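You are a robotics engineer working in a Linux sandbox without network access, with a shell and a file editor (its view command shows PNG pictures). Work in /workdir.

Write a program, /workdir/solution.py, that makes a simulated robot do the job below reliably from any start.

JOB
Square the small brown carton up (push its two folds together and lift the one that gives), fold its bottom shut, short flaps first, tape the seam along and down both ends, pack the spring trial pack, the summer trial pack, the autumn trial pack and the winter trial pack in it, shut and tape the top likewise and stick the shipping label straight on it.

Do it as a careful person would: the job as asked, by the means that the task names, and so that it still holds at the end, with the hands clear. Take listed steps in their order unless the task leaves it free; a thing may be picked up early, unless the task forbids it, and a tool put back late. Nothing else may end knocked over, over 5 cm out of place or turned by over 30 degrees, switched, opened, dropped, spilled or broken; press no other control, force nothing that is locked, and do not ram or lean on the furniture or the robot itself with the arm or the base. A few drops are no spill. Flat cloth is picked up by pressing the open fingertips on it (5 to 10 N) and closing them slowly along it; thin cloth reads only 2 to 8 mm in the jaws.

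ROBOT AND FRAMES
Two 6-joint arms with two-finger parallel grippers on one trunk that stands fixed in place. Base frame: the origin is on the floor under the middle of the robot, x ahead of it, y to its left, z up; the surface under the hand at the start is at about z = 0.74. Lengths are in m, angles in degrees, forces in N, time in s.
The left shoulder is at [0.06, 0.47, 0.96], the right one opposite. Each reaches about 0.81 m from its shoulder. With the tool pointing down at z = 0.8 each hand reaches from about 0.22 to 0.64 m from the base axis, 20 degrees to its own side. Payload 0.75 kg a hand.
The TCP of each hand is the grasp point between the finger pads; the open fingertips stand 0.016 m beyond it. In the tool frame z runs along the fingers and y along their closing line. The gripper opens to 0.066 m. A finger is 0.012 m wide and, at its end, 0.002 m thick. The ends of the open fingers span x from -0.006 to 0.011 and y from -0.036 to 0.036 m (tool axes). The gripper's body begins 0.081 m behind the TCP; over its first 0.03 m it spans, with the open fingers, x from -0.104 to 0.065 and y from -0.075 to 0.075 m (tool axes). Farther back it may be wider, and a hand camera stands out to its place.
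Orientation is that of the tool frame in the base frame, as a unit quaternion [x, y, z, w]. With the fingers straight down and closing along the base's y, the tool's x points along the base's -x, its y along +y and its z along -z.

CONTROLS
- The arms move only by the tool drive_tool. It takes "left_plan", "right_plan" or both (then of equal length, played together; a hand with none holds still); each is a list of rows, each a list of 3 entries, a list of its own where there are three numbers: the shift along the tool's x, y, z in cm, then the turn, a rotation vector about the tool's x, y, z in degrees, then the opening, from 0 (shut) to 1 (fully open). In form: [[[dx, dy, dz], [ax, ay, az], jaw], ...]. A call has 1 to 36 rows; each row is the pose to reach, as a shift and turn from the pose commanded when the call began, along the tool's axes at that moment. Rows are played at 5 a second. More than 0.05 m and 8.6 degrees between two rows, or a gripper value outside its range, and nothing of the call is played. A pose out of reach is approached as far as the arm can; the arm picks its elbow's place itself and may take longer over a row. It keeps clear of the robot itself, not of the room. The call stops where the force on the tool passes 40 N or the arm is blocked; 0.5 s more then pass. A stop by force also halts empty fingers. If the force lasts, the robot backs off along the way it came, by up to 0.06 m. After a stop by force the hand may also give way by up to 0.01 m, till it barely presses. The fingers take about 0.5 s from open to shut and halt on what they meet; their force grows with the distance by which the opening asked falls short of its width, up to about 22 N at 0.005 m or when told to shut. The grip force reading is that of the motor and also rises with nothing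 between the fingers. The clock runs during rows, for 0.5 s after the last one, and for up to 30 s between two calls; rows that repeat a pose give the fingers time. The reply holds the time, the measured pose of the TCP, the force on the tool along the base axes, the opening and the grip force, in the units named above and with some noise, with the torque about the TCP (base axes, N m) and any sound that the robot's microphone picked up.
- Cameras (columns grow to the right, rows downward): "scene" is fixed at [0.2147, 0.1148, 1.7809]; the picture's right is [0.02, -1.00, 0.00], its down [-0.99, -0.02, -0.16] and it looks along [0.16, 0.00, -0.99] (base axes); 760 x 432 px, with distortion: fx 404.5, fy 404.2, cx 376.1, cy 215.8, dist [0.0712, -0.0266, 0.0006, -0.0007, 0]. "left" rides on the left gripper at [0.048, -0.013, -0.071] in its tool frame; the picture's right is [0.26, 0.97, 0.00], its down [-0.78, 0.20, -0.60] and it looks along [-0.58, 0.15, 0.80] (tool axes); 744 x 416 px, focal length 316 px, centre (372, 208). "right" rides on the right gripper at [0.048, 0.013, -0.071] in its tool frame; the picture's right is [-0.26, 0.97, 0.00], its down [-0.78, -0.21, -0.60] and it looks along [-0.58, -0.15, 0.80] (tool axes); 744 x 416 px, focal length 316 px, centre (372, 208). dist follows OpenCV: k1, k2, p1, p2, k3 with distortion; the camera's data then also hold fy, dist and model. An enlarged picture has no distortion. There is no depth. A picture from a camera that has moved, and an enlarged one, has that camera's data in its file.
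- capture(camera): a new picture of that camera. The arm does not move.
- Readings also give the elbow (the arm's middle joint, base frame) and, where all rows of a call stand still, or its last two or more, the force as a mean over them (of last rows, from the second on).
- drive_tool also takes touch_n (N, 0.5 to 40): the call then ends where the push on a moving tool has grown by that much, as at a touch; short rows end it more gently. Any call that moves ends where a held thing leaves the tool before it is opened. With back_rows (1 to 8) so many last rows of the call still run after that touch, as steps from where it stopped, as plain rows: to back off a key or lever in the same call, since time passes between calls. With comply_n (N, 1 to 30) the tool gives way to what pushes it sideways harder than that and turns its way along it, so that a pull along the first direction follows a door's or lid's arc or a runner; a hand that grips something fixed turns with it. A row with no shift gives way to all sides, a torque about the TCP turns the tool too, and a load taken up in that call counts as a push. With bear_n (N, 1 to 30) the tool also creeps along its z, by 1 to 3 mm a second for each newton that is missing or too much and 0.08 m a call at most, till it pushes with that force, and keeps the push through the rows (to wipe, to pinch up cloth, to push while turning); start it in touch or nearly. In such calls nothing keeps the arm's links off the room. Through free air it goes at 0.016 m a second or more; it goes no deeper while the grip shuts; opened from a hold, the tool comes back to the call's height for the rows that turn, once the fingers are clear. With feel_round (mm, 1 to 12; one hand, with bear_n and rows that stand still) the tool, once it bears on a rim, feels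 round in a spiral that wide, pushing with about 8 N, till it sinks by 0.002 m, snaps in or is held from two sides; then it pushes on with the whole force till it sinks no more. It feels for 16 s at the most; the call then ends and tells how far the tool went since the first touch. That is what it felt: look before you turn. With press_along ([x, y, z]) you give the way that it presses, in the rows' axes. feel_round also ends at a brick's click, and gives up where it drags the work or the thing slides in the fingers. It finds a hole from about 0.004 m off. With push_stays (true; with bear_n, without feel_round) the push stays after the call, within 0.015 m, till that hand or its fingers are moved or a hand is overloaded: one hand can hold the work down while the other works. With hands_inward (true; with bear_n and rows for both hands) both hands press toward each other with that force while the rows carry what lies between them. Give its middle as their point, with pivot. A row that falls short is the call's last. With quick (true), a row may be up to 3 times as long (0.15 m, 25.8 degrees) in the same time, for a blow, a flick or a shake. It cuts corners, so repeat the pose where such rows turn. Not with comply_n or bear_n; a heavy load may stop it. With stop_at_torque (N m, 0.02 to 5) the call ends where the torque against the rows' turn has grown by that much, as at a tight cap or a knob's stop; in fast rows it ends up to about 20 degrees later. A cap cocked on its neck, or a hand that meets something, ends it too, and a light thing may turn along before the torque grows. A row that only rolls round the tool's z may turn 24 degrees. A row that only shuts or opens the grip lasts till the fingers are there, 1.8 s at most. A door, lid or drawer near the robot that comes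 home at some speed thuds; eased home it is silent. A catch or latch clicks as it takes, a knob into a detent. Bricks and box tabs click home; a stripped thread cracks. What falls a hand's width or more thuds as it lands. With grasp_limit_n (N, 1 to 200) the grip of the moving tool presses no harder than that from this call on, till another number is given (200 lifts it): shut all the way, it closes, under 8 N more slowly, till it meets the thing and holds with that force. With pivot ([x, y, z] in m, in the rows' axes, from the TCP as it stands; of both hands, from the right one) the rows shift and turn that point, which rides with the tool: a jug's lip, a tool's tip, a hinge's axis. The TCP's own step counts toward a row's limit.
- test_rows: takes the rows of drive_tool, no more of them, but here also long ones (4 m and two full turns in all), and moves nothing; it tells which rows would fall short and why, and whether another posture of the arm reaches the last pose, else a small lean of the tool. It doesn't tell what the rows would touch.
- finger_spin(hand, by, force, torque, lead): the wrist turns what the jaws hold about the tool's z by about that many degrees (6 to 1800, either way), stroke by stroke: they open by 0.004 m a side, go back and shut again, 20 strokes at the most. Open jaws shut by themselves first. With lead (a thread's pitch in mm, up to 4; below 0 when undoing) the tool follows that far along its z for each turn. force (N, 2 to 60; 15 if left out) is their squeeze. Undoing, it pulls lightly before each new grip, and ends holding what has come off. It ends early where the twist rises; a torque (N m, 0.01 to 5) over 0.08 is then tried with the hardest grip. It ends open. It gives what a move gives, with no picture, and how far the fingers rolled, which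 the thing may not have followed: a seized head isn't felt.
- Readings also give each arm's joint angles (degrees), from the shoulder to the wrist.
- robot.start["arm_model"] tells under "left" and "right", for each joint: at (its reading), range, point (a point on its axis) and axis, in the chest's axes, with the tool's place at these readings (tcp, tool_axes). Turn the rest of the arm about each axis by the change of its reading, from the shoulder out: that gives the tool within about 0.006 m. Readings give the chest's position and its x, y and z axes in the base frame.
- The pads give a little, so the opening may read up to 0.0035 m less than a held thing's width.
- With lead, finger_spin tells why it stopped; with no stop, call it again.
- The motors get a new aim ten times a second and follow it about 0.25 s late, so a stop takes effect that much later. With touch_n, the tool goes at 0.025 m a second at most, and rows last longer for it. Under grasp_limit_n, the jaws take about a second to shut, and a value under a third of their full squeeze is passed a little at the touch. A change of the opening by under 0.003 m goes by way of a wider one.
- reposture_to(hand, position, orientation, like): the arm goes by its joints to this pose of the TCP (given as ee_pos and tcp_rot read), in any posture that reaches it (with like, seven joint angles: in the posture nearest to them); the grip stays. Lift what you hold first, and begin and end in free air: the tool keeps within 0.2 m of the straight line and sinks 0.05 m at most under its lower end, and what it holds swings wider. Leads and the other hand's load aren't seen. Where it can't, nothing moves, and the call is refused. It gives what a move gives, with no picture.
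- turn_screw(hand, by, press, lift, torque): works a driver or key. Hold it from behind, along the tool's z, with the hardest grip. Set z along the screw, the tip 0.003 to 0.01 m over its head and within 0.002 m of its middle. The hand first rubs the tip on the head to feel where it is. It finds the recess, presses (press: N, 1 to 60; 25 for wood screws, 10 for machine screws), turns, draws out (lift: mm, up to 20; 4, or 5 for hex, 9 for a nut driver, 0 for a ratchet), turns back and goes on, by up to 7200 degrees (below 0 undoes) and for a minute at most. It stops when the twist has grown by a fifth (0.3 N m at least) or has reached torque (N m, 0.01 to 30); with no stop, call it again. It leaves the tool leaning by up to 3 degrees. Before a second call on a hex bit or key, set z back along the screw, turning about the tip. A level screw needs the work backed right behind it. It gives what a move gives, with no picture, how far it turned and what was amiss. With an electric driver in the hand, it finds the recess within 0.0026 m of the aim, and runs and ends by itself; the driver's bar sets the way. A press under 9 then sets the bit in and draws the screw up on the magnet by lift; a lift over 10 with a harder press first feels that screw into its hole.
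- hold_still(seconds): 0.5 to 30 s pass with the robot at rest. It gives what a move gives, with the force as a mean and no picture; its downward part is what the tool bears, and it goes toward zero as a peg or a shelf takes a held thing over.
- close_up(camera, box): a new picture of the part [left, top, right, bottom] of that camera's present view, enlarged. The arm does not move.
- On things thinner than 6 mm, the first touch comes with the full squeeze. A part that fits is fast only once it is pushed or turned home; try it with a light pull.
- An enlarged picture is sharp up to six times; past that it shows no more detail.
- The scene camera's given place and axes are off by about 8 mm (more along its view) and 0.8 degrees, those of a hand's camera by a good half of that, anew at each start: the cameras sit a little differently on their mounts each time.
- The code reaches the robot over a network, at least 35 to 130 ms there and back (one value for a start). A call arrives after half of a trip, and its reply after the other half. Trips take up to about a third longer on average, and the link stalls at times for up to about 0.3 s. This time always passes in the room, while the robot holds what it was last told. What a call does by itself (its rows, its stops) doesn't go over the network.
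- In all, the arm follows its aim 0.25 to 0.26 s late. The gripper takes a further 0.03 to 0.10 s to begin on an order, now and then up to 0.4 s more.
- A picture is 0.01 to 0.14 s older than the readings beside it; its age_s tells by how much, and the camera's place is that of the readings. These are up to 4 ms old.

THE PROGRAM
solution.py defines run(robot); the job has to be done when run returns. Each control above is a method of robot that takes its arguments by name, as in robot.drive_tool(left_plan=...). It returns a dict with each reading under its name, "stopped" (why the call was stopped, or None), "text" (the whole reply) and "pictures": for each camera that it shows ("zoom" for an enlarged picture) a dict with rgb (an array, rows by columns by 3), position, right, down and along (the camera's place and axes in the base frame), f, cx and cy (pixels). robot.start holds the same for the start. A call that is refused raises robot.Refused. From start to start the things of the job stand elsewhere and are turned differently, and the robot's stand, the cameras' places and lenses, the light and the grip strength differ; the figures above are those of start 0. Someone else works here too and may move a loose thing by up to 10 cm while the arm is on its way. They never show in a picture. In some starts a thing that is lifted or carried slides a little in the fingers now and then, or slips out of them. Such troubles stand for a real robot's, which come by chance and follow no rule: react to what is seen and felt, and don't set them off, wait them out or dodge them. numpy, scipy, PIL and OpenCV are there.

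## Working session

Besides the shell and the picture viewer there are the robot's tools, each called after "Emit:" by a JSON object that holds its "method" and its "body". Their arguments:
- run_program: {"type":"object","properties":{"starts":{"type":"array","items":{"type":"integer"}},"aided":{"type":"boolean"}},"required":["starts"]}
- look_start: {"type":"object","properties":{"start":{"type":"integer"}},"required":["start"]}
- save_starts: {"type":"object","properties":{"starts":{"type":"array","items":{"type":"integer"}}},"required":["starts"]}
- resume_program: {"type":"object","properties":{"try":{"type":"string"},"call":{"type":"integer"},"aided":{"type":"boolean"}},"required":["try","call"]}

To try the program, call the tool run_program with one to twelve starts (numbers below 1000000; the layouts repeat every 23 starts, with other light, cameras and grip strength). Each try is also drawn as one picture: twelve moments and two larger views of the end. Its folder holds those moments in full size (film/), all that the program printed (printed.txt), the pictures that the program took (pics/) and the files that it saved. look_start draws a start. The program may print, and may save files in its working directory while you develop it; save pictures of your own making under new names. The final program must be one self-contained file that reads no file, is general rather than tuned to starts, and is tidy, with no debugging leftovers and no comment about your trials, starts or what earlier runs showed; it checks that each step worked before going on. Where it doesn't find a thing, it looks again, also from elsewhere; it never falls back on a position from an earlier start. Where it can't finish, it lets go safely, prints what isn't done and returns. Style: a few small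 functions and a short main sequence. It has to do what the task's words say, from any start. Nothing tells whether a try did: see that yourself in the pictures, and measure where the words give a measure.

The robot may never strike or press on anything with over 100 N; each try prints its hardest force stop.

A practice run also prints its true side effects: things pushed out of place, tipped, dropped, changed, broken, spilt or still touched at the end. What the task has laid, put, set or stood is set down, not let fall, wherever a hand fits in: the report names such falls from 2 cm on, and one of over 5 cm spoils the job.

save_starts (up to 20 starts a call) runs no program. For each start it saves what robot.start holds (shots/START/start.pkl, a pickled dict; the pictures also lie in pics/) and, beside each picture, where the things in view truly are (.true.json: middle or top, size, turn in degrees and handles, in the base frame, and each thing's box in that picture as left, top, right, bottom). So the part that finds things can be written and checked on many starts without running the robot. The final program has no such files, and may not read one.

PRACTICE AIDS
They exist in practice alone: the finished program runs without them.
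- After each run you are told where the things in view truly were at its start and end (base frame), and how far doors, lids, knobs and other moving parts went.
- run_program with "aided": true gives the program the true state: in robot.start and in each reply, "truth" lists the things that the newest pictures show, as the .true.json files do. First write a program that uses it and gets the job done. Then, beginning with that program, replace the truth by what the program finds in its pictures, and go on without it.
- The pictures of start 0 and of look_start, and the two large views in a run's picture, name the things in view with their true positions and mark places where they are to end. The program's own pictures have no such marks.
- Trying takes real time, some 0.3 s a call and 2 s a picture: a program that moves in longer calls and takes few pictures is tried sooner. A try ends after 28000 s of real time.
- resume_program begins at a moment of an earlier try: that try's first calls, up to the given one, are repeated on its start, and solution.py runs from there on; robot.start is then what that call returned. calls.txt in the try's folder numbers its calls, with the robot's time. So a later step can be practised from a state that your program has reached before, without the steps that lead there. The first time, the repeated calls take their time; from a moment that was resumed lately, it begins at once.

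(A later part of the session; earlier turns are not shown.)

```bash
cd /workdir; ls; wc -l src/*.py; cat b.sh; cat mk.py
```

```text
__pycache__
b.sh
bx.sh
d.sh
l.sh
mk.py
pics
runs
shots
solution.py
src
start0
tmp
    60 src/aided.py
   205 src/core.py
   124 src/dev.py
    78 src/dev0.py
   510 src/eye.py
   911 src/job.py
    12 src/main.py
   141 src/rig.py
    18 src/things.py
  2059 total
#!/bin/bash
# build solution.py for an experiment: b.sh 'job(robot,...)'
cd /workdir; rm -f tmp/counter; cat src/core.py src/things.py src/rig.py $(ls src/eye.py 2>/dev/null) src/job.py src/dev.py src/aided.py > solution.py; printf "def run(robot):\n    guarded(lambda: $1)\n" >> solution.py; python3 -m py_compile solution.py && date
"""Build the final solution.py from src/, without the development hooks."""
import re,ast,sys
parts=[open('/workdir/src/%s.py'%n).read() for n in ('core','things','rig','eye','job','main')]
s=''.join(parts)
def strip(line):
    while True:
        m=re.search(r'; (log\(|eye\.note\(|self\.note\(|self\.warn\(|self\.match = |self\.x = )',line)
        if not m: return line
        depth=0; k=m.start()+2; q=None
        while k<len(line):
            c=line[k]
            if q: q=None if c==q else q
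            elif c in '"\'': q=c
            elif c in '([{': depth+=1
            elif c in ')]}': depth-=1
            elif c==';' and depth==0: break
            elif c=='#' and depth==0:
                while line[k-1]==' ': k-=1
                break
            k+=1
        line=line[:m.start()]+line[k:]
s='\n'.join(strip(l) for l in s.split('\n') if not re.match(r'\s*(log\(|self\.match = )',l))
s=re.sub(r'\n    def (note|warn)\(self, \*a\):\n        pass\n','',s)
assert not re.search(r'\blog\(|\.note\(|\.warn\(|self\.match\b',s.replace('np.log(','')),re.findall(r'.*(?:\blog\(|\.note\(|\.warn\(|self\.match\b).*',s.replace('np.log(',''))
ast.parse(s); open(sys.argv[1] if len(sys.argv)>1 else '/workdir/solution.py','w').write(s); print(len(s.split('\n')),'lines')
```

```bash
cd /workdir; cat src/job.py
```

```text
# ------------------------------------------------------------ shared moves

OPENING = (0.405, -0.06, -93, 0.13)    # x, y, heading and least distance from the table's edge: for the flat carton,
FOLDING = (0.34, 0.005, -86, 0.07)     # for work on its flaps, for packing
PACKING = (0.335, 0.04, -86, 0.065)
TAPING = (0.38, -0.13, -44, 0.11)      # and along its seam


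def site(eye, x, y, yaw, room):
    return place(max(x, eye.edge + room), y, yaw)


def inward(side):
    """Heading, in the carton's frame, from a hand's own end of the carton to its middle."""
    return 90 + 90 * mirror(side)


def both(rig, pose, *ways, **options):
    """Move both hands alike; pose(side, *way) gives a hand's pose and opening for each of the ways."""
    rig.move(**{s: [pose(s, *way) for way in ways] for s in SIDES}, **options)


def feel(rig, side, way, force=6):
    """Move until something is touched; False if nothing is."""
    return not rig.go(side, shift(way) @ rig.aim[side], step=0.004, touch_n=force)


def bear(rig, force, tries=7, **ways):
    """Push on with one or both hands, each along its own way, until they read this force; returns what was added to the aims."""
    start = dict(rig.aim)
    for _ in range(tries):
        missing = {s: min(10, force + rig.force(s) @ way) for s, way in ways.items()}
        missing = {s: m for s, m in missing.items() if not -5 < m < 2.5}
        if not missing:
            break
        rig.move(**{s: pushing(rig, s, rig.aim[s], 0.7 * m * ways[s]) for s, m in missing.items()}, step=0.006)
    return {s: shift(rig.aim[s][:3, 3] - start[s][:3, 3]) for s in ways}


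def pushing(rig, side, T, force):
    """Where to aim for a hand that is held at T to exert this force."""
    return shift(give(side, rig.angles(side), force)) @ T


def settle(rig, side, T, tolerance=0.002):
    """Bring the measured pose to T by aiming off; returns that offset, which also holds for poses nearby."""
    for _ in range(4):
        error = T[:3, 3] - rig.pose(side)[:3, 3]
        twisted = rotvec(T @ inv(rig.pose(side)))
        if np.linalg.norm(error) < tolerance and np.linalg.norm(twisted) < 2.5:
            break
        A = twist([0, 0, 0, *(0.7 * twisted)]) @ rig.aim[side]
        A[:3, 3] = rig.aim[side][:3, 3] + 0.9 * error
        rig.go(side, A)
    return rig.aim[side] @ inv(T)


def park(rig, *sides):
    rig.fly(**{s: rig.rest[s] for s in sides or SIDES}, jaw=1.0)


def let_go(rig):
    """Set down what is carried, ease the fingers open, draw both hands back and park them."""
    if rig.load:
        side, rig.load = rig.load[0], None
        feel(rig, side, (TABLE - rig.pose(side)[2, 3]) * Z, 8)
    back = {s: rig.pose(s) @ shift(0, 0, -0.05) for s in SIDES}
    for ways in ({s: (rig.pose(s), min(1.0, rig.width(s) / JAW + 0.25)) for s in SIDES}, back,
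                 {s: lifted(T, max(0.0, 1.03 - T[2, 3])) for s, T in back.items()}):
        try:
            rig.move(**ways, step=0.012)
        except Stopped:
            continue
    for s in SIDES:
        rig.repose(s, rig.rest[s], posture(s, rig.rest[s]))
    park(rig)


def persist(rig, eye, step, *arguments, tries=4):
    """Do a step; where it goes wrong, let go and start it afresh from what is then seen."""
    while True:
        try:
            return step(rig, eye, *arguments)
        except (Failed, rig.robot.Refused) as trouble:
            print("%s: %s" % (step.__name__.replace("_", " "), trouble))
            let_go(rig)
            tries -= 0.5 if isinstance(trouble, Slipped) else 1
            if tries <= 0:
                raise


def approach(rig, find, T, above, jaw=1.0):
    """Bring both hands to above(side, T) and look again, following the thing if it has been moved."""
    for _ in range(4):
        rig.fly(**{s: above(s, T) for s in SIDES}, jaw=jaw)
        T, before = find(), T
        if close(T, before, 0.015, 6):
            return T
    raise Failed("the carton does not stay where it was seen")


def get_bearings(rig, eye):
    eye.choose_rest()
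    park(rig)
    eye.calibrate(eye.show("left") + eye.show("right"))
    eye.find_edge()
    for s in SIDES:
        eye.trim_wrist(s)


# ------------------------------------------------------------------- packs

def outline(P, size, n=5):
    """Points all over the footprint of a thing."""
    grid = np.linspace(-0.5, 0.5, n)
    return apply(P, [[a * size[0], b * size[1], 0] for a in grid for b in grid])


def gap(P, size, points):
    """Least distance from the points to a block that stands at P."""
    p = apply(inv(P), points) - [0, 0, size[2] / 2]
    return np.linalg.norm(np.maximum(np.abs(p) - np.array(size) / 2, 0), axis=1).min()


def strain(T, others=()):
    """How hard a pose is for the left arm: zero in the middle of its range and well clear of other things."""
    q, hand = posture("left", T), apply(T, np.vstack([BODY, PRONGS]))
    room = min([hand[:len(BODY), 2].min() - TABLE] + [gap(P, size, hand) for P, size in others])
    if margin(q) < 2 or room < 0.004:
        return np.inf
    return max(0, 45 - q[2]) + max(0, 25 - margin(q)) + max(0, 20 - q[4]) + 0.03 * abs(q[5]) + max(0, 30 - 1500 * room)


def easiest(P, grips, others=()):
    """Of grips (cost, pose in the pack's frame), the pose that suits the arm best, and what it costs in all."""
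    best = None, np.inf
    for cost, grip in sorted(grips, key=lambda g: g[0]):
        if cost < best[1]:
            cost += max(strain(P @ grip, others), strain(lifted(P @ grip @ shift(0, 0, -0.075), 0.05)))
            best = (grip, cost) if cost < best[1] else best
    return best


def any_grips(size):
    return [(0.4 * abs(lean) + 1.5 * abs(tilt) + 300 * abs(off),
             turn(Z, way) @ shift(off, 0, size[2] - 0.004) @ turn(X, tilt) @ turn(Y, 180 - lean))
            for way in (90, -90) for lean in range(-49, 50, 7) for tilt in (0, -6, 6, -11, 11, -16, 16) for off in (0, -0.022, 0.022)]


def packing_grips(size):
    """Upright and off the pack's middle, so that the gripper's body fits between the carton's short flaps."""
    return [(0, turn(Z, way) @ shift(0.022, 0, size[2]) @ turn(Y, 180)) for way in (90, -90)]


def pull_free(rig, P, size, others):
    """Press on a pack that the fingers cannot get at, and slide it to where they can."""
    def cost(way):
        Q = shift(way) @ P
        return easiest(Q, packing_grips(size), others)[1] + 1000 * (gap(Q, size, points) < 0.003) + 200 * np.linalg.norm(way)

    points, away = np.vstack([outline(Q, s, 9) for Q, s in others]), P[:3, 3] - shoulder("left")
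    way = min([far * np.array([cosd(a), sind(a), 0]) for far in (0.06, 0.045, 0.03) for a in (180, 150, 210, 120, 240, 90, 270)], key=cost)
    T = finger(apply(P, size[2] * Z), heading(away), np.interp(np.linalg.norm(away), [0.6, 0.72], [18, 35])); log("   pull", way)
    rig.fly(lifted(T, 0.1), jaw=0.0)
    rig.go("left", lifted(T, 0.04), lifted(T, 0.004), step=0.015)
    bear(rig, 11, left=-Z)
    rig.go("left", pushing(rig, "left", shift(way) @ rig.aim["left"], 5 * unit(way)), None, step=0.006)
    rig.go("left", lifted(rig.pose("left"), 0.03), lifted(rig.pose("left"), 0.12), step=0.015)
    park(rig, "left")


def take_pack(rig, eye, name, grips, others):
    """Lift a pack with the left hand; returns its size and the grip."""
    def over(back):
        return P @ grip @ shift(0, 0, -back)

    for _ in range(5):
        P, size = eye.pack(name)
        grip, cost = easiest(P, grips(size), others)
        if cost > 55:
            pull_free(rig, P, size, others)
            continue
        rig.fly(lifted(over(0.075), 0.05), jaw=1.0)
        rig.go("left", over(0.075))
        if eye.pack_stays(name, P, size):
            break
        rig.go("left", lifted(rig.aim["left"], 0.05))
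        park(rig, "left")
    else:
        raise Failed("the fingers do not get at the %s pack" % name)
    for size in (size, size[::-1]):                       # its width tells whether it lies flat or on its side
        settle(rig, "left", over(0.04))
        if feel(rig, "left", 0.04 * over(0)[:3, 2], 14):
            raise Failed("a finger has come down on the %s pack" % name)
        rig.go("left", 0.0)
        if abs(rig.width("left") - size[0]) < 0.0065:
            rig.load = "left", "the %s pack" % name
            rig.go("left", lifted(over(0), 0.03), lifted(over(0.06), 0.07), step=0.015)
            return size, grip
        if abs(rig.width("left") - size[2]) > 0.0065:
            break
        grip = lifted(grip, size[0] - size[2])
        rig.go("left", 1.0)
    raise Failed("the %s pack is not between the fingers" % name)


def free_spot(eye, others, later, size, grip):
    """A place on the left of the table with room for the fingers, from where the pack can be packed."""
    points = np.vstack([outline(P, s) for P, s in others])

    def room(P):
        x, y, _ = outline(P, size, 2).T
        return min(gap(P, size + [0.035, 0, 0], points), x.min() - eye.edge, 0.485 - y.max(), y.min() - 0.185)

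    def worth(P):
        return 2000 * min(room(P), 0.025) - strain(P @ grip, others) - easiest(P, packing_grips(size), later)[1]

    spots = [place(x, y, yaw) for x in np.arange(0.27, 0.6, 0.02) for y in np.arange(0.22, 0.46, 0.02) for yaw in range(-180, 180, 30)]
    return max(sorted(spots, key=room)[-300:], key=worth)


def open_carton(B):
    """The room that the open carton takes."""
    return place(*numbers(B)), np.array([LENGTH + 0.03, WIDTH + 0.03, UPRIGHT + FLAP + 0.01])


def set_aside(rig, eye, name):
    """Move a pack that lies where the carton needs room, or that cannot be packed from where it lies."""
    (P, size), others = eye.pack(name), eye.obstacles(name)
    later = others + [open_carton(site(eye, *PACKING))]
    if outline(P, size, 2)[:, 1].min() > 0.18 and easiest(P, packing_grips(size), later)[1] < 45:
        return
    size, grip = take_pack(rig, eye, name, any_grips, others)
    grip = tool(grip[:3, 3], grip[:3, 2] * [0, 1, 1], y=X * np.sign(grip[0, 1]))
    T = free_spot(eye, others, later, size, grip) @ grip
    rig.fly(lifted(T, 0.12))
    rig.go("left", lifted(T, 0.02), step=0.02)
    settle(rig, "left", lifted(T, 0.02), 0.004)
    feel(rig, "left", -0.03 * Z)
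    rig.load = None
    rig.go("left", 1.0)
    rig.go("left", lifted(rig.aim["left"], 0.1), step=0.025)
    park(rig, "left")


def spread_flap(rig, eye):
    """Bend the far long flap outward, while the other hand holds the near one, so that the gripper fits in."""
    def at(side, B, out, z):
        return B @ finger([0, -mirror(side) * (HINGE[1] + out), z], inward(side), 25 if side == "right" else 38, 180)

    def pull(angle, force):
        far = at("left", B, JAW / 2 + 0.055 * sind(angle), 0.055 * cosd(angle))
        rig.move(pushing(rig, "left", far, force * B[:3, :3] @ [0, cosd(angle), -sind(angle)]),
                 pushing(rig, "right", at("right", B, JAW / 2, 0.028), -force * B[:3, 1]), step=0.008)
        far, near = (apply(inv(B) @ rig.pose(s), TIP * Z) for s in SIDES)
        return heading([far[2], far[1] - near[1] - JAW - WIDTH])

    B, (_, far) = eye.box(OPEN)
    if far < -12:
        return
    B, angle = approach(rig, lambda: eye.box(OPEN)[0], B, lambda s, B: at(s, B, 0, 0.14)), 0
    rig.move([at("left", B, 0, 0.09), at("left", B, 0, 0.055)], [at("right", B, 0, 0.09), at("right", B, 0, 0.028)], step=0.015)
    for force in (4, 5, 6, 7.5, 9, 11):
        angle = pull(np.clip(angle + 24, 15, 52), force); log("   pull", force, round(angle), rig.force("left").round(), rig.force("right").round())
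        if angle > 46:
            break
    rig.move([at("left", B, *w) for w in ((0.055, 0.048), (0.025, 0.055), (0.025, 0.12))],
             [at("right", B, *w) for w in ((0.028, 0.028), (0, 0.03), (0, 0.12))], step=0.012)
    park(rig)
    if eye.box(OPEN)[1][1] > -10:
        raise Failed("the long flap has not stayed open")


def put_in(rig, eye, name):
    """Set a pack on the lower of the two piles at the carton's ends."""
    piles = {end: sum(height for e, height in eye.packed.values() if e == end) for end in (1, -1)}
    end, B = min(piles, key=piles.get), eye.box(OPEN)[0]
    size, _ = take_pack(rig, eye, name, packing_grips, eye.obstacles(name) + [open_carton(B)])
    low, eye.packed[name] = 0.004 - HEIGHT + piles[end] + size[2], (end, size[2])

    def at(u, z):
        v, lean = np.interp(z, [-0.047, 0.013], [0.002, 0.014]), np.interp(z, [0.06, 0.14], [0, 14])
        return B @ shift(0, v, z) @ turn([0.5, -1, 0], lean) @ turn(Z, 90 + 90 * end) @ shift(0.022 - u, 0, 0) @ turn(Y, 180)

    rig.go("left", lifted(rig.aim["left"], 0.09), step=0.025)
    rig.fly(at(0.035, 0.15))
    off = settle(rig, "left", at(0.035, 0.135), 0.003)
    rig.go("left", off @ at(0.035, low + 0.09), off @ at(0.035, low + 0.055), step=0.018)
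    rig.go("left", off @ at(0.058, low + 0.048), off @ at(0.058, low + 0.02), off @ at(0.058, low), None, step=0.01)
    rig.load = None
    rig.go("left", 1.0)
    rig.go("left", off @ at(0.056, low + 0.03), off @ at(0.04, low + 0.06), off @ at(0.04, 0.14), step=0.02)
    park(rig, "left")


def pack(rig, eye, name):
    if name in eye.packed and eye.in_carton(name):
        return
    eye.packed.pop(name, None)
    put_in(rig, eye, name)
    if not eye.in_carton(name):
        raise Failed("the %s pack is not in the carton" % name)


# --------------------------------------------------- squaring the carton up

def drag_flat(rig, eye):
    """Press on the flat carton with both hands and slide it to where it is opened."""
    goal = site(eye, *OPENING)
    for _ in range(5):
        C = eye.tube(changed=True)[0]
        if close(C, goal, 0.02, 6):
            return C
        by = wrap(heading(goal[:3, 0]) - heading(C[:3, 0]))
        by = np.clip(1.1 * by + np.clip(by, -4, 4), -56, 56)                  # the soft arms fall short

        def at(side, C, t, z):
            a, b = apply(C, [0.075, 0, 0.012]), apply(goal, [0.075, 0, 0.012])
            toward, span = 90 * mirror(side) + by * (t - 0.5), np.interp(np.linalg.norm(a - shoulder(side)), [0.75, 0.83], [0.1, 0.16])
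            p = a + t * (b - a) + [-span * cosd(toward), -span * sind(toward), z]
            return finger(p, 50 * mirror(side), np.interp(np.linalg.norm(p - shoulder(side)), [0.62, 0.73], [25, 47]))

        C = approach(rig, lambda: eye.tube()[0], C, lambda s, C: at(s, C, 0, 0.1), 0.0)
        both(rig, at, (C, 0, 0.008))
        off = bear(rig, 15, left=-Z, right=-Z)
        both(rig, lambda s, t: off[s] @ at(s, C, t, 0.008), *[(t,) for t in np.linspace(0, 1, 7)], (1,), step=0.012)
        both(rig, at, (C, 1, 0.1))
        park(rig)
    raise Failed("the flat carton has not followed the hands")


def fingertip(rig, side):
    """Where the outer fingertip of a hand at a fold is read to be."""
    return apply(rig.pose(side), [0, -mirror(side) * rig.width(side) / 2, TIP])


def table_level(rig, *sides):
    """Touch the table; returns the height above it that is then read for the fingertips."""
    bear(rig, 12, **{s: -Z for s in sides})
< truncated lines 342-601 >
...right(B, 0.074, -0.012 - give, 0.12, 34), right(B, 0.074, -0.005, 0.16, 18), right(B, 0.08, 0.012, 0.4, 18)]


def fold_long_flaps(rig, eye, B, far, unroll):
    """Roll both long flaps down by their ends, so that their creases give."""
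    def grips(side, *angles):
        return [edge_grip(side, B, a) for a in angles]

    rig.go("left", edge_grip("left", B, far, 0.145, 0.8), step=0.015)
    rig.go("left", edge_grip("left", B, far, jaw=0.8), 0.0, step=0.012)
    if not 0.001 < rig.width("left") < 0.012:
        raise Failed("the far long flap is not between the fingers")
    rig.go("left", *grips("left", *np.linspace(far, 42, 5)[1:]), step=0.008, angle=6)
    rig.move(grips("left", 50, 55), unroll + [edge_grip("right", B, 18, 0.088, 0.55), 0.0], step=0.012); eye.note("out")
    rig.move(grips("left", 55, 55, 55, 65, 75, 88), grips("right", 20, 35, 50, 62, 74, 88), step=0.008, angle=6); eye.note("near")
    both(rig, edge_grip, (B, 65), (B, 42), (B, 40, 0.085, 0.35), (B, 40, 0.145, 0.35), step=0.012)
    rig.move(**{s: (lifted(edge_grip(s, B, 20, 0.15)[0], 0.05), 1.0) for s in SIDES})
    park(rig)


def fold_flaps(rig, eye):
    """Fold the flaps that are on top, the short ones first; the long ones spring back halfway and hold them."""
    bring(rig, eye, OPEN, FOLDING, 0.05, 14)
    B, (_, far) = eye.box(OPEN)
    B, unroll = fold_short_flaps(rig, eye, B, 0.0 if upright(B) else 0.006)
    fold_long_flaps(rig, eye, B, far, unroll)
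    if min(eye.box(FOLDED)[1]) < 26:
        raise Failed("the flaps have not stayed folded")


# -------------------------------------------------------------------- tape

def gun_grip(G):
    """The pose and posture that take the gun's handle, turned a little where that keeps the wrist off its limits."""
    options = []
    for by in range(-20, 21, 4):
        T = turn(Z, by, apply(G, HANDLE)) @ G @ holding(42)
        for near in ([0, 0, 90, 50, -30, 130], [0, 0, 90, 130, 30, 50]):
            q = [np.array(near, float)]
            for h in (0, 0.04, 0.08, 0.12):
                q.append(joints("right", lifted(T, h), q[-1]) if q[-1] is not None else None)
            if q[-1] is not None and q[1][3] > 0 and q[1][5] > -10:
                options.append((min(20, *[min(margin(p), abs(p[4])) for p in q[1:]]) - 0.4 * abs(by), T, q[3]))
    if not options:
        raise Failed("the tape gun is out of reach")
    return max(options, key=lambda o: o[0])[1:]


def holding(droop):
    """The tool's pose in the gun's frame."""
    return tool(HANDLE, [sind(droop), 0, -cosd(droop)], x=X)


def take_gun(rig, eye):
    """Lift the tape gun by its handle."""
    for _ in range(4):
        G = eye.gun()
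        T, q = gun_grip(G)
        rig.repose("right", lifted(T, 0.08), q)
        if eye.gun_stays(G):
            break
        rig.repose("right", rig.rest["right"], posture("right", rig.rest["right"]))
    else:
        raise Failed("the tape gun does not stay where it was seen")
    behind = shift(-0.016 * G[:3, 0]) @ T                 # clear of the roll
    off = settle(rig, "right", lifted(behind, 0.05))
    rig.go("right", (off @ lifted(behind, 0.012), 0.85), off @ lifted(T, 0.002), step=0.012)
    settle(rig, "right", T)
    rig.go("right", 0.0); eye.note("grasp")
    if not 0.017 < rig.width("right") < 0.027:
        raise Failed("the tape gun's handle is not between the fingers")
    rig.load, away = ("right", "the tape gun"), (T[:3, 3] - shoulder("right")) * [1, 1, 0]
    high = shift(0.2 * Z - unit(away) * max(0, np.linalg.norm(away) - 0.4)) @ T
    eye.gun_place = eye.gun_place or (T, high, follow("right", between(T, high, 0.02, 7), rig.angles("right"))[1])
    rig.go("right", lifted(T, 0.06), step=0.01)
    rig.go("right", high, step=0.02)


def return_gun(rig, eye):
    T, high, q = eye.gun_place
    rig.glide(right=(high, q), rate=6)
    rig.go("right", lifted(T, 0.08), lifted(T, 0.04), step=0.02)
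    rig.load = eye.gun_place = None
    rig.go("right", lifted(T, -0.003), None, step=0.006)
    rig.go("right", 1.0)
    rig.go("right", lifted(T, 0.12), step=0.015)
    rig.repose("right", rig.rest["right"], posture("right", rig.rest["right"]))


class Roller:
    """The tape gun in the right hand, steered by its roller in the carton's frame."""

    def __init__(self, rig, B):
        self.rig, self.B = rig, B
        self.held = self.usual = inv(holding(45)) @ shift(0.004, 0, 0)
        self.sag, self.off = np.array([0, 0, 0.012]), np.zeros(3)         # how far to aim off: in free air, and on the carton
        self.force = 12.0                                                 # to aim for on the top
        self.stuck = 0                                                    # lengths of tape heard to unroll since it last tore

    def pose(self, p, pitch):
        """The tool's pose that has the roller at p and the gun pitched forward by so many degrees."""
        return self.B @ shift(p) @ turn(Y, pitch) @ tool([0, 0, 0], -Y, x=-Z) @ shift(-ROLLER) @ inv(self.held)

    def now(self):
        return apply(inv(self.B) @ self.rig.pose("right") @ self.held, ROLLER)

    def go(self, T, step):
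        self.rig.go("right", T, step=step, angle=6)
        self.stuck += len(re.findall(r"\brip\b", self.rig.last["text"]))

    def to(self, u, z, pitch, tries=0, step=0.012):
        """Go through free air to a place in the seam's plane, correcting for the arm's sag."""
        for k in range(tries + 1):
            self.go(self.pose(self.sag + [u, 0, z], pitch), step); self.note()
            error = [u, 0, z] - self.now()
            if np.abs(error).max() > 0.05:
                raise Failed("the tape gun is caught")
            if np.abs(error).max() < 0.004 or k == tries:
                break
            self.sag = np.clip(self.sag + 0.7 * error, -0.025, 0.03)
        self.off = self.sag.copy()

    def line_up(self, eye):
        """Hover over the seam's right end until the roller is seen to be in line with it."""
        for _ in range(3):
            self.to(0.1, 0.03, -10, 1, 0.016)
            T = self.rig.pose("right")
            G, swing = eye.held_gun(T @ self.usual, self.B)
            self.held = inv(T) @ G @ turn(Y, min(-2, 6 - swing), ROLLER)          # the arm sags, and its reach is limited
            if abs(self.now()[1]) < 0.006:
                return

    def press(self, p, pitch, normal, force):
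        """Roll to the point p on a face of the carton, pressing on that face."""
        rig, q = self.rig, self.rig.angles("right")
        swing = unit(np.cross(Y, apply(inv(self.B) @ self.pose([0, 0, 0], pitch), [0, 0, 0])))
        swing = swing * (swing @ normal)                  # the gun gives way in the fingers, about them
        T = self.pose(p + self.off - 0.002 * force * swing, pitch)
        self.go(biased("right", T, yielding("right", q, -force * self.B[:3, :3] @ normal, apply(self.held, ROLLER)), q), 0.008)
        error = p - self.now()
        if normal @ Z:                                    # the top's height tells how far the gun stands out of the hand
            self.held = self.held @ shift(-np.clip(0.5 * error[2], -0.003, 0.003) * X)
            self.force = np.clip(force + 0.4 * (11 - GUN_WEIGHT - rig.force("right")[2]), 10, 22)
        else:
            error -= 0.85 * max(0, error @ normal) * swing / (swing @ normal)
        self.off += 0.6 * (error - (error @ normal) * normal); self.note(p, error)

    def tape(self, normal, pitch, start, end):
        """Roll along the top or an end wall, from one place on it to another."""
        for t in np.linspace(start, end, 2 + int(abs(end - start) / (0.011 if normal @ Z else 0.0075))):
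            if normal @ Z:
                self.press(np.array([t, 0.003, 0.0135]), pitch, normal, self.force)
            else:
                self.press(0.125 * normal + t * Z, pitch, normal, 12)

    def leave(self):
        """Draw the gun off the carton, to beyond its right end."""
        u, _, z = self.now()
        self.to(u + 0.015 * np.sign(u) * (z < 0.02), 0.05, -35 if u < -0.1 else 0, step=0.02)
        if u < 0:
            self.to(0.0, 0.06, -15, step=0.03)
        self.to(max(u, 0.17), 0.045, 0, step=0.03)

    def note(self, *a):
        pass


def hold_shut(rig, eye, B):
    """Press one long flap flat with each hand, then hold both with the left fingers astride the seam."""
    def press(side, B, v, z, jaw=0.0):
        return B @ (finger([0.02, -v, z], 165, 28, 180) if side == "right" else finger([-0.065, v, z], 0, 36)), jaw

    def fold(side, angle, radius, force):
        T, _ = press(side, B, HINGE[1] - radius * sind(angle) + 0.003 * cosd(angle), radius * cosd(angle) + 0.003 * sind(angle))
        return pushing(rig, side, T, force * B[:3, :3] @ [0, mirror(side) * cosd(angle), -sind(angle)])

    B = approach(rig, lambda: eye.box(FOLDED)[0], B, lambda s, B: press(s, B, 0.05, 0.11)[0], 0.0)
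    both(rig, press, (B, 0.05, 0.06))
    both(rig, fold, (38, 0.052, 0), (44, 0.052, 5.5), (58, 0.05, 6.5), (70, 0.046, 7), (82, 0.042, 7), (90, 0.04, 7), step=0.007)
    bear(rig, 17, left=-Z, right=-Z); eye.note("pressed")
    rig.go("left", *[press("left", B, 0.032 - 0.046 * jaw, 0.023, jaw) for jaw in (0, 0.25, 0.5, 0.75, 1)],
           press("left", B, -0.012, -0.002, 1.0), step=0.008)
    bear(rig, 18, left=-Z)
    rig.go("right", press("right", B, 0.036, 0.01), press("right", B, 0.04, 0.09), step=0.015)
    park(rig, "right")
    B = eye.box(SHUT)[0]
    _, v, z = apply(inv(B) @ rig.pose("left"), TIP * Z); log("   astride", round(1000 * v), round(1000 * z))
    if abs(v) > 0.032 or z > 0.021:
        raise Failed("the long flaps are not pressed flat")
    return B


def lay_tape(rig, eye, gun):
    """Roll the tape up the right end wall, along the seam and down the left end wall."""
    gun.line_up(eye)
    for _ in range(2):
        gun.to(0.16, 0.035, 15, step=0.02)
        gun.to(0.155, -0.02, 30, step=0.02)
        gun.to(0.141, -0.056, 30, 1)
        gun.tape(X, 30, -0.056, -0.002)
        gun.to(0.137, 0.028, 22)
        gun.line_up(eye)
        if gun.stuck > 1:
            break
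    gun.to(0.1, 0.028, -10, 1)
    gun.tape(Z, -10, 0.1, 0.012)
    if gun.stuck < 5:
        raise Failed("the tape does not stick")
    rig.go("left", lifted(rig.aim["left"], 0.07), step=0.008)
    aside = gun.B @ finger([-0.03, 0.052, 0.015], -62, 50)
    rig.go("left", (lifted(aside, 0.025), 0.0))
    settle(rig, "left", aside)
    rig.go("left", lifted(rig.aim["left"], -0.03), step=0.006)
    bear(rig, 18, left=-Z); eye.note("half", gun)
    gun.tape(Z, -10, 0.004, -0.098)
    gun.to(-0.112, 0.028, -30)
    gun.to(-0.143, 0.015, -54)
    gun.to(-0.141, -0.005, -62, 1); eye.note("round", gun)
    gun.tape(-X, -62, -0.005, -0.062); eye.note("down", gun)
    gun.to(-0.15, -0.03, -58)
    gun.to(-0.15, 0.035, -42, step=0.015)


def tape_seam(rig, eye):
    gun = Roller(rig, hold_shut(rig, eye, bring(rig, eye, FOLDED, TAPING, 0.018, 5)))
    take_gun(rig, eye)
    T = gun.pose([0.175, 0, 0.04], 10)
    rig.glide(right=(T, joints("right", T, EASY)), rate=6)
    try:
        lay_tape(rig, eye, gun)
    finally:
        if rig.load:
            gun.leave()
            return_gun(rig, eye)
    rig.go("left", lifted(rig.pose("left"), 0.08), step=0.012)
    park(rig, "left")
    B = eye.box(SHUT)[0]; log("  tape", ''.join('#' if t else '.' for t in eye.tape_on_top(B)))
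    if eye.tape_on_top(B).mean() < 0.9:
        raise Failed("the tape does not cover the seam")
    rig.fly(**{s: B @ finger([0.19 * mirror(s), 0, 0.02], inward(s), 15) for s in SIDES}, jaw=1.0)
    if not all(eye.tape_on_wall(s, B) for s in SIDES):
        raise Failed("the tape does not run down both ends")
    park(rig)


# ------------------------------------------------------------------- label

def take_label(rig, eye):
    """Pinch the end of the label that stands out of the feeder and draw the label off."""
    def pinch(L, x, z=0.0):
        return L @ finger([x - LABEL[0] / 2, 0, z], 0, 70, -90)

    L = eye.label()
    rig.repose("left", pinch(L, -0.1, 0.17), posture("left", pinch(L, -0.1, 0.17), True))
    for _ in range(4):
        rig.fly(pinch(L, -0.05, 0.08), jaw=0.6, flipped=True)
        L, before = eye.label(), L
        if close(L, before, 0.015, 6):
            break
    rig.go("left", pinch(L, -0.025))
    off = settle(rig, "left", pinch(L, -0.025))
    rig.go("left", off @ pinch(L, 0.018), 0.0, step=0.01); eye.note("pinched")
    rig.go("left", off @ pinch(L, -0.045, 0.015), off @ pinch(L, -0.1, 0.06), off @ pinch(L, -0.11, 0.16), step=0.01)


def put_label(rig, eye, L):
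    """Lay the label down at L, hold it with the right hand while the left lets go, and smooth it on."""
    def hold(x, z):
        return L @ finger([0.018 - LABEL[0] / 2 + x, 0, z], 0, 70, -90)

    def rub(x, z, jaw=0.6):
        return L @ finger([x, 0, z], 180, 25, 180), jaw

    take_label(rig, eye)
    rig.fly(hold(0.02, 0.1), flipped=True)
    off = settle(rig, "left", hold(0.02, 0.085)); eye.note("hover")
    rig.go("left", off @ hold(0.02, 0.06), off @ hold(0.006, 0.03), off @ hold(0, 0.008), step=0.006); eye.note("laid")
    rig.fly(right=rub(0.03, 0.08)[0], jaw=0.6)
    rig.go("right", rub(0.03, 0.02))
    rig.go("right", rub(0.03, 0), step=0.006)
    down = bear(rig, 12, right=-Z)["right"][2, 3]; eye.note("held"); log("   down", down)
    rig.go("left", 0.2, off @ hold(-0.04, 0.006), step=0.005); eye.note("out")
    rig.go("left", (off @ hold(-0.045, 0.008), 0.0), off @ hold(-0.045, -0.004), step=0.008)
    bear(rig, 16, left=-Z); eye.note("alone")
    rig.go("right", rub(0.03, 0.02))
    for jaw in (0.6, 0.25, 0.95):
        rig.go("right", rub(-0.052, 0.02, jaw), rub(-0.052, down, jaw), rub(0.062, down, jaw), rub(0.062, 0.02, jaw), step=0.01); eye.note("rubbed")
    rig.move(hold(-0.06, 0.16), rub(0.05, 0.08))
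    rig.repose("left", rig.rest["left"], posture("left", rig.rest["left"]))
    park(rig); eye.note("end")


def stick_label(rig, eye):
    L = eye.box(SHUT)[0] @ shift(0, 0.028, BOARD / 2)
    if eye.label_on(L) is None:
        put_label(rig, eye, L)
    B = eye.box(SHUT)[0]
    L = eye.label_on(B @ shift(0, 0.028, BOARD / 2))
    if L is None:
        raise Failed("the label is not on the carton")
    print("The label lies %.1f degrees off the carton's length." % abs(heading((inv(B) @ L)[:3, 0])))


# --------------------------------------------------------------------- job

STEPS = ([("getting the bearings", get_bearings)] + [("making room", set_aside, name) for name in PACKS]
         + [("squaring the carton up", square_up), ("standing it on end", stand_on_end),
            ("folding the bottom", fold_flaps), ("taping the bottom", tape_seam),
            ("turning it over", turn_over), ("opening the top", spread_flap)]
         + [("packing the %s pack" % name, pack, name) for name in PACKS]
         + [("folding the top", fold_flaps), ("taping the top", tape_seam), ("sticking the label on", stick_label)])
```

```bash
cd /workdir; sed -n 338,605p src/job.py
```

```text
def table_level(rig, *sides):
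    """Touch the table; returns the height above it that is then read for the fingertips."""
    bear(rig, 12, **{s: -Z for s in sides})
    level = {s: fingertip(rig, s)[2] - TABLE for s in sides}
    if max(level.values()) > 0.015:
        raise Failed("the table is not under the fingers")
    return level


def close_in(rig, pose, heights, along):
    """Slant down and inward in short steps, so that no joint sticks, until both fingertips meet the folds at these heights.

    Returns the heights and the distance from the folds that were then aimed at."""
    aims = {s: z + 0.003 for s, z in heights.items()}
    rig.move(**{s: [pose(s, 0.03, z + 0.016), pose(s, 0.042, z + 0.014), pose(s, 0.034, z)] for s, z in aims.items()}, step=0.012)
    for out in (0.028, 0.022, 0.016, *np.arange(0.01, -0.024, -0.005)):
        errors = {s: TABLE + z - fingertip(rig, s)[2] for s, z in heights.items()}
        aims = {s: np.clip(z + np.clip(0.7 * errors[s], -0.005, 0.0015), heights[s] - 0.01, heights[s] + 0.006) for s, z in aims.items()}
        rig.move(**{s: pose(s, out, z) for s, z in aims.items()}); log("   in %.3f" % out, *[np.round([1000 * (aims[s] - heights[s]), 1000 * (fingertip(rig, s)[2] - TABLE - heights[s]), rig.force(s) @ along], 1) for s in SIDES], np.linalg.norm(fingertip(rig, "left") - fingertip(rig, "right")).round(4))
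        if out < 0.012 and (rig.force("right") - rig.force("left")) @ along > 11:
            return aims, out
    raise Failed("a finger has slipped over its fold")


def push_folds(rig, eye):
    """Push the two folds together and lift the right one, which gives; the carton then stays a little open."""
    def pad(C, out, z, lean=30, rolled=0.0):
        """The left hand's outer finger at the left fold; rolling takes the other finger out of the wall's way."""
        T = finger([-LENGTH / 2 - out - 0.005 * rolled, 0, z], -20 * rolled, lean, 80 * rolled - 90)
        return C @ T @ shift(0, -JAW / 2, 0), 1.0

    def lift(C, out, z, angle=0):
        p = [LENGTH / 2 + WIDTH * cosd(angle) + out, 0, WIDTH * sind(angle) - 0.0003 * angle + z]
        return C @ finger(p, 180, np.interp(angle, [28, 50], [8, 25]), 90), 0.0

    def beside(side, C, out, z):
        return (pad if side == "left" else lift)(C, out, z)

    def squeeze(*ways):
        """Each way is the angle, the force and the left hand's attitude; returns how far apart the folds then are."""
        plans = {"left": [], "right": []}
        for angle, force, *attitude in ways:
            D = C @ shift(WIDTH / 2 * (1 - cosd(min(angle, 42))), 0, 0)
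            down = 5 if attitude else 0.2 * force
            for s, (T, jaw), F in (("left", pad(D, 0, aims["left"], *attitude), force * C[:3, 0] - down * Z),
                                   ("right", lift(D, 0, aims["right"], angle), -force * C[:3, 0])):
                plans[s].append((pushing(rig, s, off[s] @ T, F), jaw))
        rig.move(**plans, step=0.007, angle=6)
        return np.linalg.norm(fingertip(rig, "left") - fingertip(rig, "right"))

    C = approach(rig, lambda: eye.tube()[0], drag_flat(rig, eye), lambda s, C: beside(s, C, 0.024, 0.1)[0], 0.0)
    both(rig, beside, (C, 0.024, 0.008))
    level = table_level(rig, *SIDES); log(level)
    for height in (0.004, 0.005, 0.003):                  # the fold gives only if it is pushed between its two layers
        heights = {"left": level["left"] + height, "right": level["right"] + 0.0045}
        aims, out = close_in(rig, lambda s, out, z: beside(s, C, out, z), heights, C[:3, 0])
        off = {s: shift(mirror(s) * (out + 0.012) * C[:3, 0]) for s in SIDES}
        squeeze((0, 14))
        off = {s: T @ off[s] for s, T in bear(rig, 19, 2, left=C[:3, 0] - 0.2 * Z, right=-C[:3, 0]).items()}; log("h", fingertip(rig, "left")[2] - TABLE - level["left"], *[off[s][:3, 3] for s in SIDES]); eye.note(0)
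        if (rig.force("right") - rig.force("left")) @ C[:3, 0] < 24:
            raise Failed("a finger has slipped over its fold")
        flat = np.linalg.norm(fingertip(rig, "left") - fingertip(rig, "right"))
        now = squeeze((10, 14), (21, 14)); log("span", flat, flat - now); eye.note(21)
        if now < flat - 0.002:
            break
        squeeze((10, 10), (0, 4), (0, -8))
    else:
        raise Failed("the fold has not given")
    force = 7
    for ways in ([(22, 30 - 7 * t, t) for t in np.linspace(0, 1, 6)], [(32, 23, 1)], [(44, 25, 1)], [(56, 31, 1)], [(68, 36, 1)], [(80, 38, 1)]):
        squeeze(*[(angle, force, *attitude) for angle, *attitude in ways]); eye.note(ways[0][0]); log("      force", round(force, 1))
        force += 0.7 * (6 + 70 / ways[0][0] - rig.force("right") @ C[:3, 0])
    squeeze((60, force - 5, 36, 1), (42, force - 7, 33, 1))
    C = C @ shift(0.019, 0, 0)
    rig.move([pad(C, out, z, 30, 1) for out, z in ((0.01, 0.005), (0.03, 0.02), (0.04, 0.11))],
             [lift(C, *way) for way in ((0.008, 0, 28), (0.035, 0.006, 22), (0.035, 0.09, 22))], step=0.015)
    park(rig)


def overbend(rig, eye, C, start):
    """Raise the right fold between the open fingers and, bearing down on it, swing the carton well past square."""
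    def brace(C, out, z):
        return C @ finger([-LENGTH / 2 - out, 0, z], -10, 38, -60), 0.0

    def astride(C, angle, drop, out=0.0):
        steep = max(angle, 60)
        u = LENGTH / 2 + WIDTH * cosd(angle) - min(drop, 0.027) * cosd(steep) / sind(steep)
        return C @ finger([u + out, 0, max(0.025, WIDTH * sind(angle) - drop)], 180, 30, 90) @ shift(0, JAW / 2, 0)

    def beside(side, C, z):
        return brace(C, 0.016, z) if side == "left" else (astride(C, start, 0.038 - z, 0.035), 1.0)

    def swing(force, *ways):
        rig.go("right", *[pushing(rig, "right", off @ astride(C, *way), -force * C[:3, 0]) for way in ways], step=0.008)

    C, off = approach(rig, lambda: eye.tube()[0], C, lambda s, C: beside(s, C, 0.1)[0]), np.eye(4)
    both(rig, beside, (C, 0.008))
    table_level(rig, "left")
    C = C @ shift(-0.012, 0, 0)
    swing(7, *[(angle, 0.017) for angle in (start, 35, 48, 60) if angle >= start])
    for _ in range(8):
        u, _, z = apply(inv(C), fingertip(rig, "right")) - apply(inv(C), fingertip(rig, "left"))
        angle = heading([u - LENGTH, z]); eye.note(round(angle))
        if angle > 84:
            break
        off = shift((rig.aim["right"][:3, 3] - astride(C, angle, 0.017)[:3, 3]) * [1, 1, 0])
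        swing(0, (min(angle + 12, 91), 0.017))
    else:
        raise Failed("the walls do not come upright")
    swing(0, (88, 0.03))
    off = bear(rig, 19, right=-Z)["right"] @ shift(off[:3, 3] / 2); eye.note(90)
    top = fingertip(rig, "right")[2]
    rig.go("left", brace(C, 0.04, 0.015), brace(C, 0.11, 0.11), step=0.015); eye.note(91)
    for angle in (104, 116, 124, 131, 137, 143):          # the walls stop dead at 135 degrees
        swing(0, (angle - 4, 0.03), (angle, 0.03)); eye.note(angle); log("    sunk", top - fingertip(rig, "right")[2])
        if top - fingertip(rig, "right")[2] > 0.036:
            break
        off = bear(rig, 18, 1, right=-Z)["right"] @ off
    off = np.eye(4)
    swing(0, (120, 0.027), (100, 0.02, 0.005), (80, 0.01, 0.015), (80, -0.05, 0.03))
    park(rig)


def square_up(rig, eye):
    C, angle = eye.tube(changed=True)
    if angle < 9:
        push_folds(rig, eye)
        C, angle = eye.tube(changed=True)
    elif angle < 45 and not close(C, site(eye, *OPENING), 0.05, 18):
        drag_flat(rig, eye)
        C, angle = eye.tube()
    if 9 <= angle < 65:
        overbend(rig, eye, C, angle)
        C, angle = eye.tube(changed=True)
    if angle < 65:
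        raise Failed("the carton has sprung back")


def stand_up(rig, eye):
    """Take the squared carton by its two near short flaps and stand it up with these flaps on top."""
    def middle():
        C, angle = eye.tube()
        return C @ shift(0.085 * cosd(angle), 0, 0.076)

    def grip(side, M, back=0.0, jaw=0.0):
        lean = np.interp(eye.edge, [0.27, 0.315], [55, 68])
        return M @ finger([mirror(side) * 0.11, -0.095, 0.015], 90 + 12 * mirror(side), lean) @ shift(0, 0, -back), jaw

    M = approach(rig, middle, middle(), lambda s, M: grip(s, lifted(M, 0.1), 0.07)[0])
    both(rig, grip, (lifted(M, 0.022), 0.045, 1.0))
    both(rig, grip, (lifted(M, 0.005), 0, 1.0), step=0.012)
    rig.move(0.0, 0.0)
    if min(rig.width(s) for s in SIDES) < 0.001:
        raise Failed("a short flap is not between the fingers")
    foot = FLAP + HEIGHT / 2
    goal = shift(0, -0.018, foot) @ site(eye, *FOLDING) @ turn(Z, -3)
    swing = [lifted(T, TABLE + 0.03 + foot * sind(a) + WIDTH / 2 * cosd(a) - T[2, 3]) @ turn(X, -a)
             for T, a in zip(between(M, goal, 1, 1, 6), range(15, 91, 15))]
    both(rig, grip, (lifted(M, 0.04),), *[(T,) for T in swing], step=0.015, angle=5)
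    eye.standing = lifted(goal, UPSIDE_DOWN - foot)
    both(rig, grip, (lifted(goal, 0.003) @ turn(X, -90),), step=0.008)
    rig.move(1.0, 1.0)
    both(rig, grip, (shift(-0.012, 0, 0.05) @ goal @ turn(X, -82), 0.015, 1.0), step=0.015)
    park(rig)


def stand_on_end(rig, eye):
    if eye.standing is None:
        stand_up(rig, eye)
    eye.box(OPEN)


# -------------------------------------------------------- moving the carton

def upright(B):
    return B[2, 3] < TABLE + UPRIGHT + 0.01


def bring(rig, eye, state, goal, reach=0.02, angle=7):
    """Pinch the carton by its end walls and shift it until it stands at the goal; returns where it stands."""
    squeeze, up = (0.02, 0.006) if eye.packed else (0.013, 0.015)

    def pinch(side, B, inset, up=0.0):
        lean, swing, roll = (42, np.interp(eye.edge, [0.26, 0.32], [15, 26]), 180) if side == "right" else (30, 0, 0)
        wall = [mirror(side) * (HINGE[0] + BOARD / 2 - inset), 0, 0]
        return B @ shift(0, 0, up - HEIGHT / 2) @ turn(X, swing) @ finger(wall, inward(side), lean, roll)

    B = eye.box(state)[0]
    goal = aim = lifted(site(eye, *goal), B[2, 3] - TABLE)
    for _ in range(3):
        if close(B, goal, reach, angle):
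            return B
        B = approach(rig, lambda: eye.box(state)[0], B, lambda s, B: pinch(s, B, -0.04, 0.11))
        both(rig, pinch, (B, -0.025))
        both(rig, pinch, (B, squeeze), step=0.008)
        both(rig, pinch, *[(T, squeeze, up) for T in [B] + between(B, aim, 1, 10)], (aim, squeeze), step=0.012, angle=5)
        both(rig, pinch, (aim, 0), (aim, -0.028), step=0.008)
        both(rig, pinch, (aim, -0.028, 0.1))
        park(rig)
        B = eye.box(state, aim)[0]
        aim = shift(np.clip(goal[:3, 3] - B[:3, 3], -0.02, 0.02) / 2) @ goal
    if not close(B, goal, 2 * reach, 2 * angle):
        raise Failed("the carton has not followed the hands")
    return B


def roll_over(rig, eye):
    """Pinch the end walls between the shut fingertips, lift the carton and roll it onto its taped bottom."""
    def pinch(side, M, angle, inset=0.018):
        wall = [mirror(side) * (HINGE[0] + BOARD / 2 - inset), 0, 0]
        return M @ turn(X, -angle) @ finger(wall, inward(side), 90 - 38 * cosd(angle), 90 * mirror(side))

    B = bring(rig, eye, SHUT, FOLDING)
    B = approach(rig, lambda: eye.box(SHUT)[0], B, lambda s, B: pinch(s, lifted(B, 0.044), 0, -0.045), 0.0)
    start, end = B @ shift(0, -0.003, -0.061), lifted(site(eye, *PACKING), 0.07)
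    high = lifted(end, 0.105)
    both(rig, pinch, (start, 0, -0.025))
    both(rig, pinch, (start, 0), step=0.008)
    both(rig, pinch, (lifted(start, 0.025), 0), (high, 0), step=0.02)
    both(rig, pinch, *[(high, a) for a in np.linspace(0, 180, 27)[1:]], angle=8.5)
    eye.standing = lifted(end, UPRIGHT - 0.07)
    both(rig, pinch, (lifted(end, 0.03), 180), step=0.02)
    both(rig, pinch, (end, 180), (end, 180, 0), (end, 180, -0.025), step=0.008)
    both(rig, pinch, (lifted(end, 0.17), 180, -0.05))
    park(rig)


def turn_over(rig, eye):
    if not upright(eye.standing):
        roll_over(rig, eye)
    if eye.tape_on_top(eye.box(OPEN)[0]).mean() > 0.7:
        eye.standing = lifted(eye.standing, UPSIDE_DOWN - UPRIGHT)
        raise Failed("the carton has not turned with the hands")


# ------------------------------------------------------------------- flaps

def edge_grip(side, B, angle, u=0.085, jaw=0.0):
    """A hand on its own end of a long flap that is folded by the angle: the left takes the far flap."""
    m = mirror(side)
    return B @ shift(0, -m * HINGE[1], 0) @ turn(X, -m * angle) @ finger([m * u, 0, 0.05], inward(side), 78, 180), jaw


def fold_short_flaps(rig, eye, B, give):
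    """Push both short flaps down; the right hand, astride the near long flap, then rolls that over them."""
    def left(B, u, z, jaw=1.0):
        return B @ finger([-u, 0.03 - jaw * JAW / 2, z], 0, 55, 180), jaw

    def right(B, u, z, jaw=1.0, angle=0):
        return B @ shift(0, -HINGE[1], z) @ turn(X, -angle) @ finger([u, 0, 0.0003 * angle], 180, 48, 180), jaw

    def push(side, B, a, up=0.0, out=0.0):
        u, z = HINGE[0] + out - 0.04 * sind(a) + 0.004 * cosd(a), 0.04 * cosd(a) + 0.004 * sind(a) - 0.005
        return (left if side == "left" else right)(B, u, z + up)

    B = approach(rig, lambda: eye.box(OPEN)[0], B, lambda s, B: push(s, B, 0, 0.09, 0.035)[0])
    both(rig, push, (B, 0, 0.01, 0.025))
    both(rig, push, (B, 0, 0.008), (B, 25, 0.005), (B, 50), (B, 75, -0.002), (B, 90, -0.01), step=0.008); eye.note("short")
    rig.move([left(B, 0.07, -0.011, j) for j in (0.8, 0.6, 0.4, 0.2, 0, 0)] + [left(B, 0.066, -0.018 - give, 0)],
             [right(B, 0.073, -0.007 - give, j) for j in (0.85, 0.7, 0.55, 0.4, 0.25, 0.16)] + [right(B, 0.074, -0.012 - give, 0.16)], step=0.008)
    rig.go("right", right(B, 0.074, -0.015 - give, 0.16, 32), right(B, 0.074, -0.01 - give, 0.16, 50), 0.05, step=0.008, angle=5); eye.note("tucked")
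    rig.go("left", left(B, 0.085, 0.015, 0), left(B, 0.14, 0.04, 0), step=0.015)
    return B, [right(B, 0.074, -0.012 - give, 0.12, 34), right(B, 0.074, -0.005, 0.16, 18), right(B, 0.08, 0.012, 0.4, 18)]


def fold_long_flaps(rig, eye, B, far, unroll):
    """Roll both long flaps down by their ends, so that their creases give."""
```

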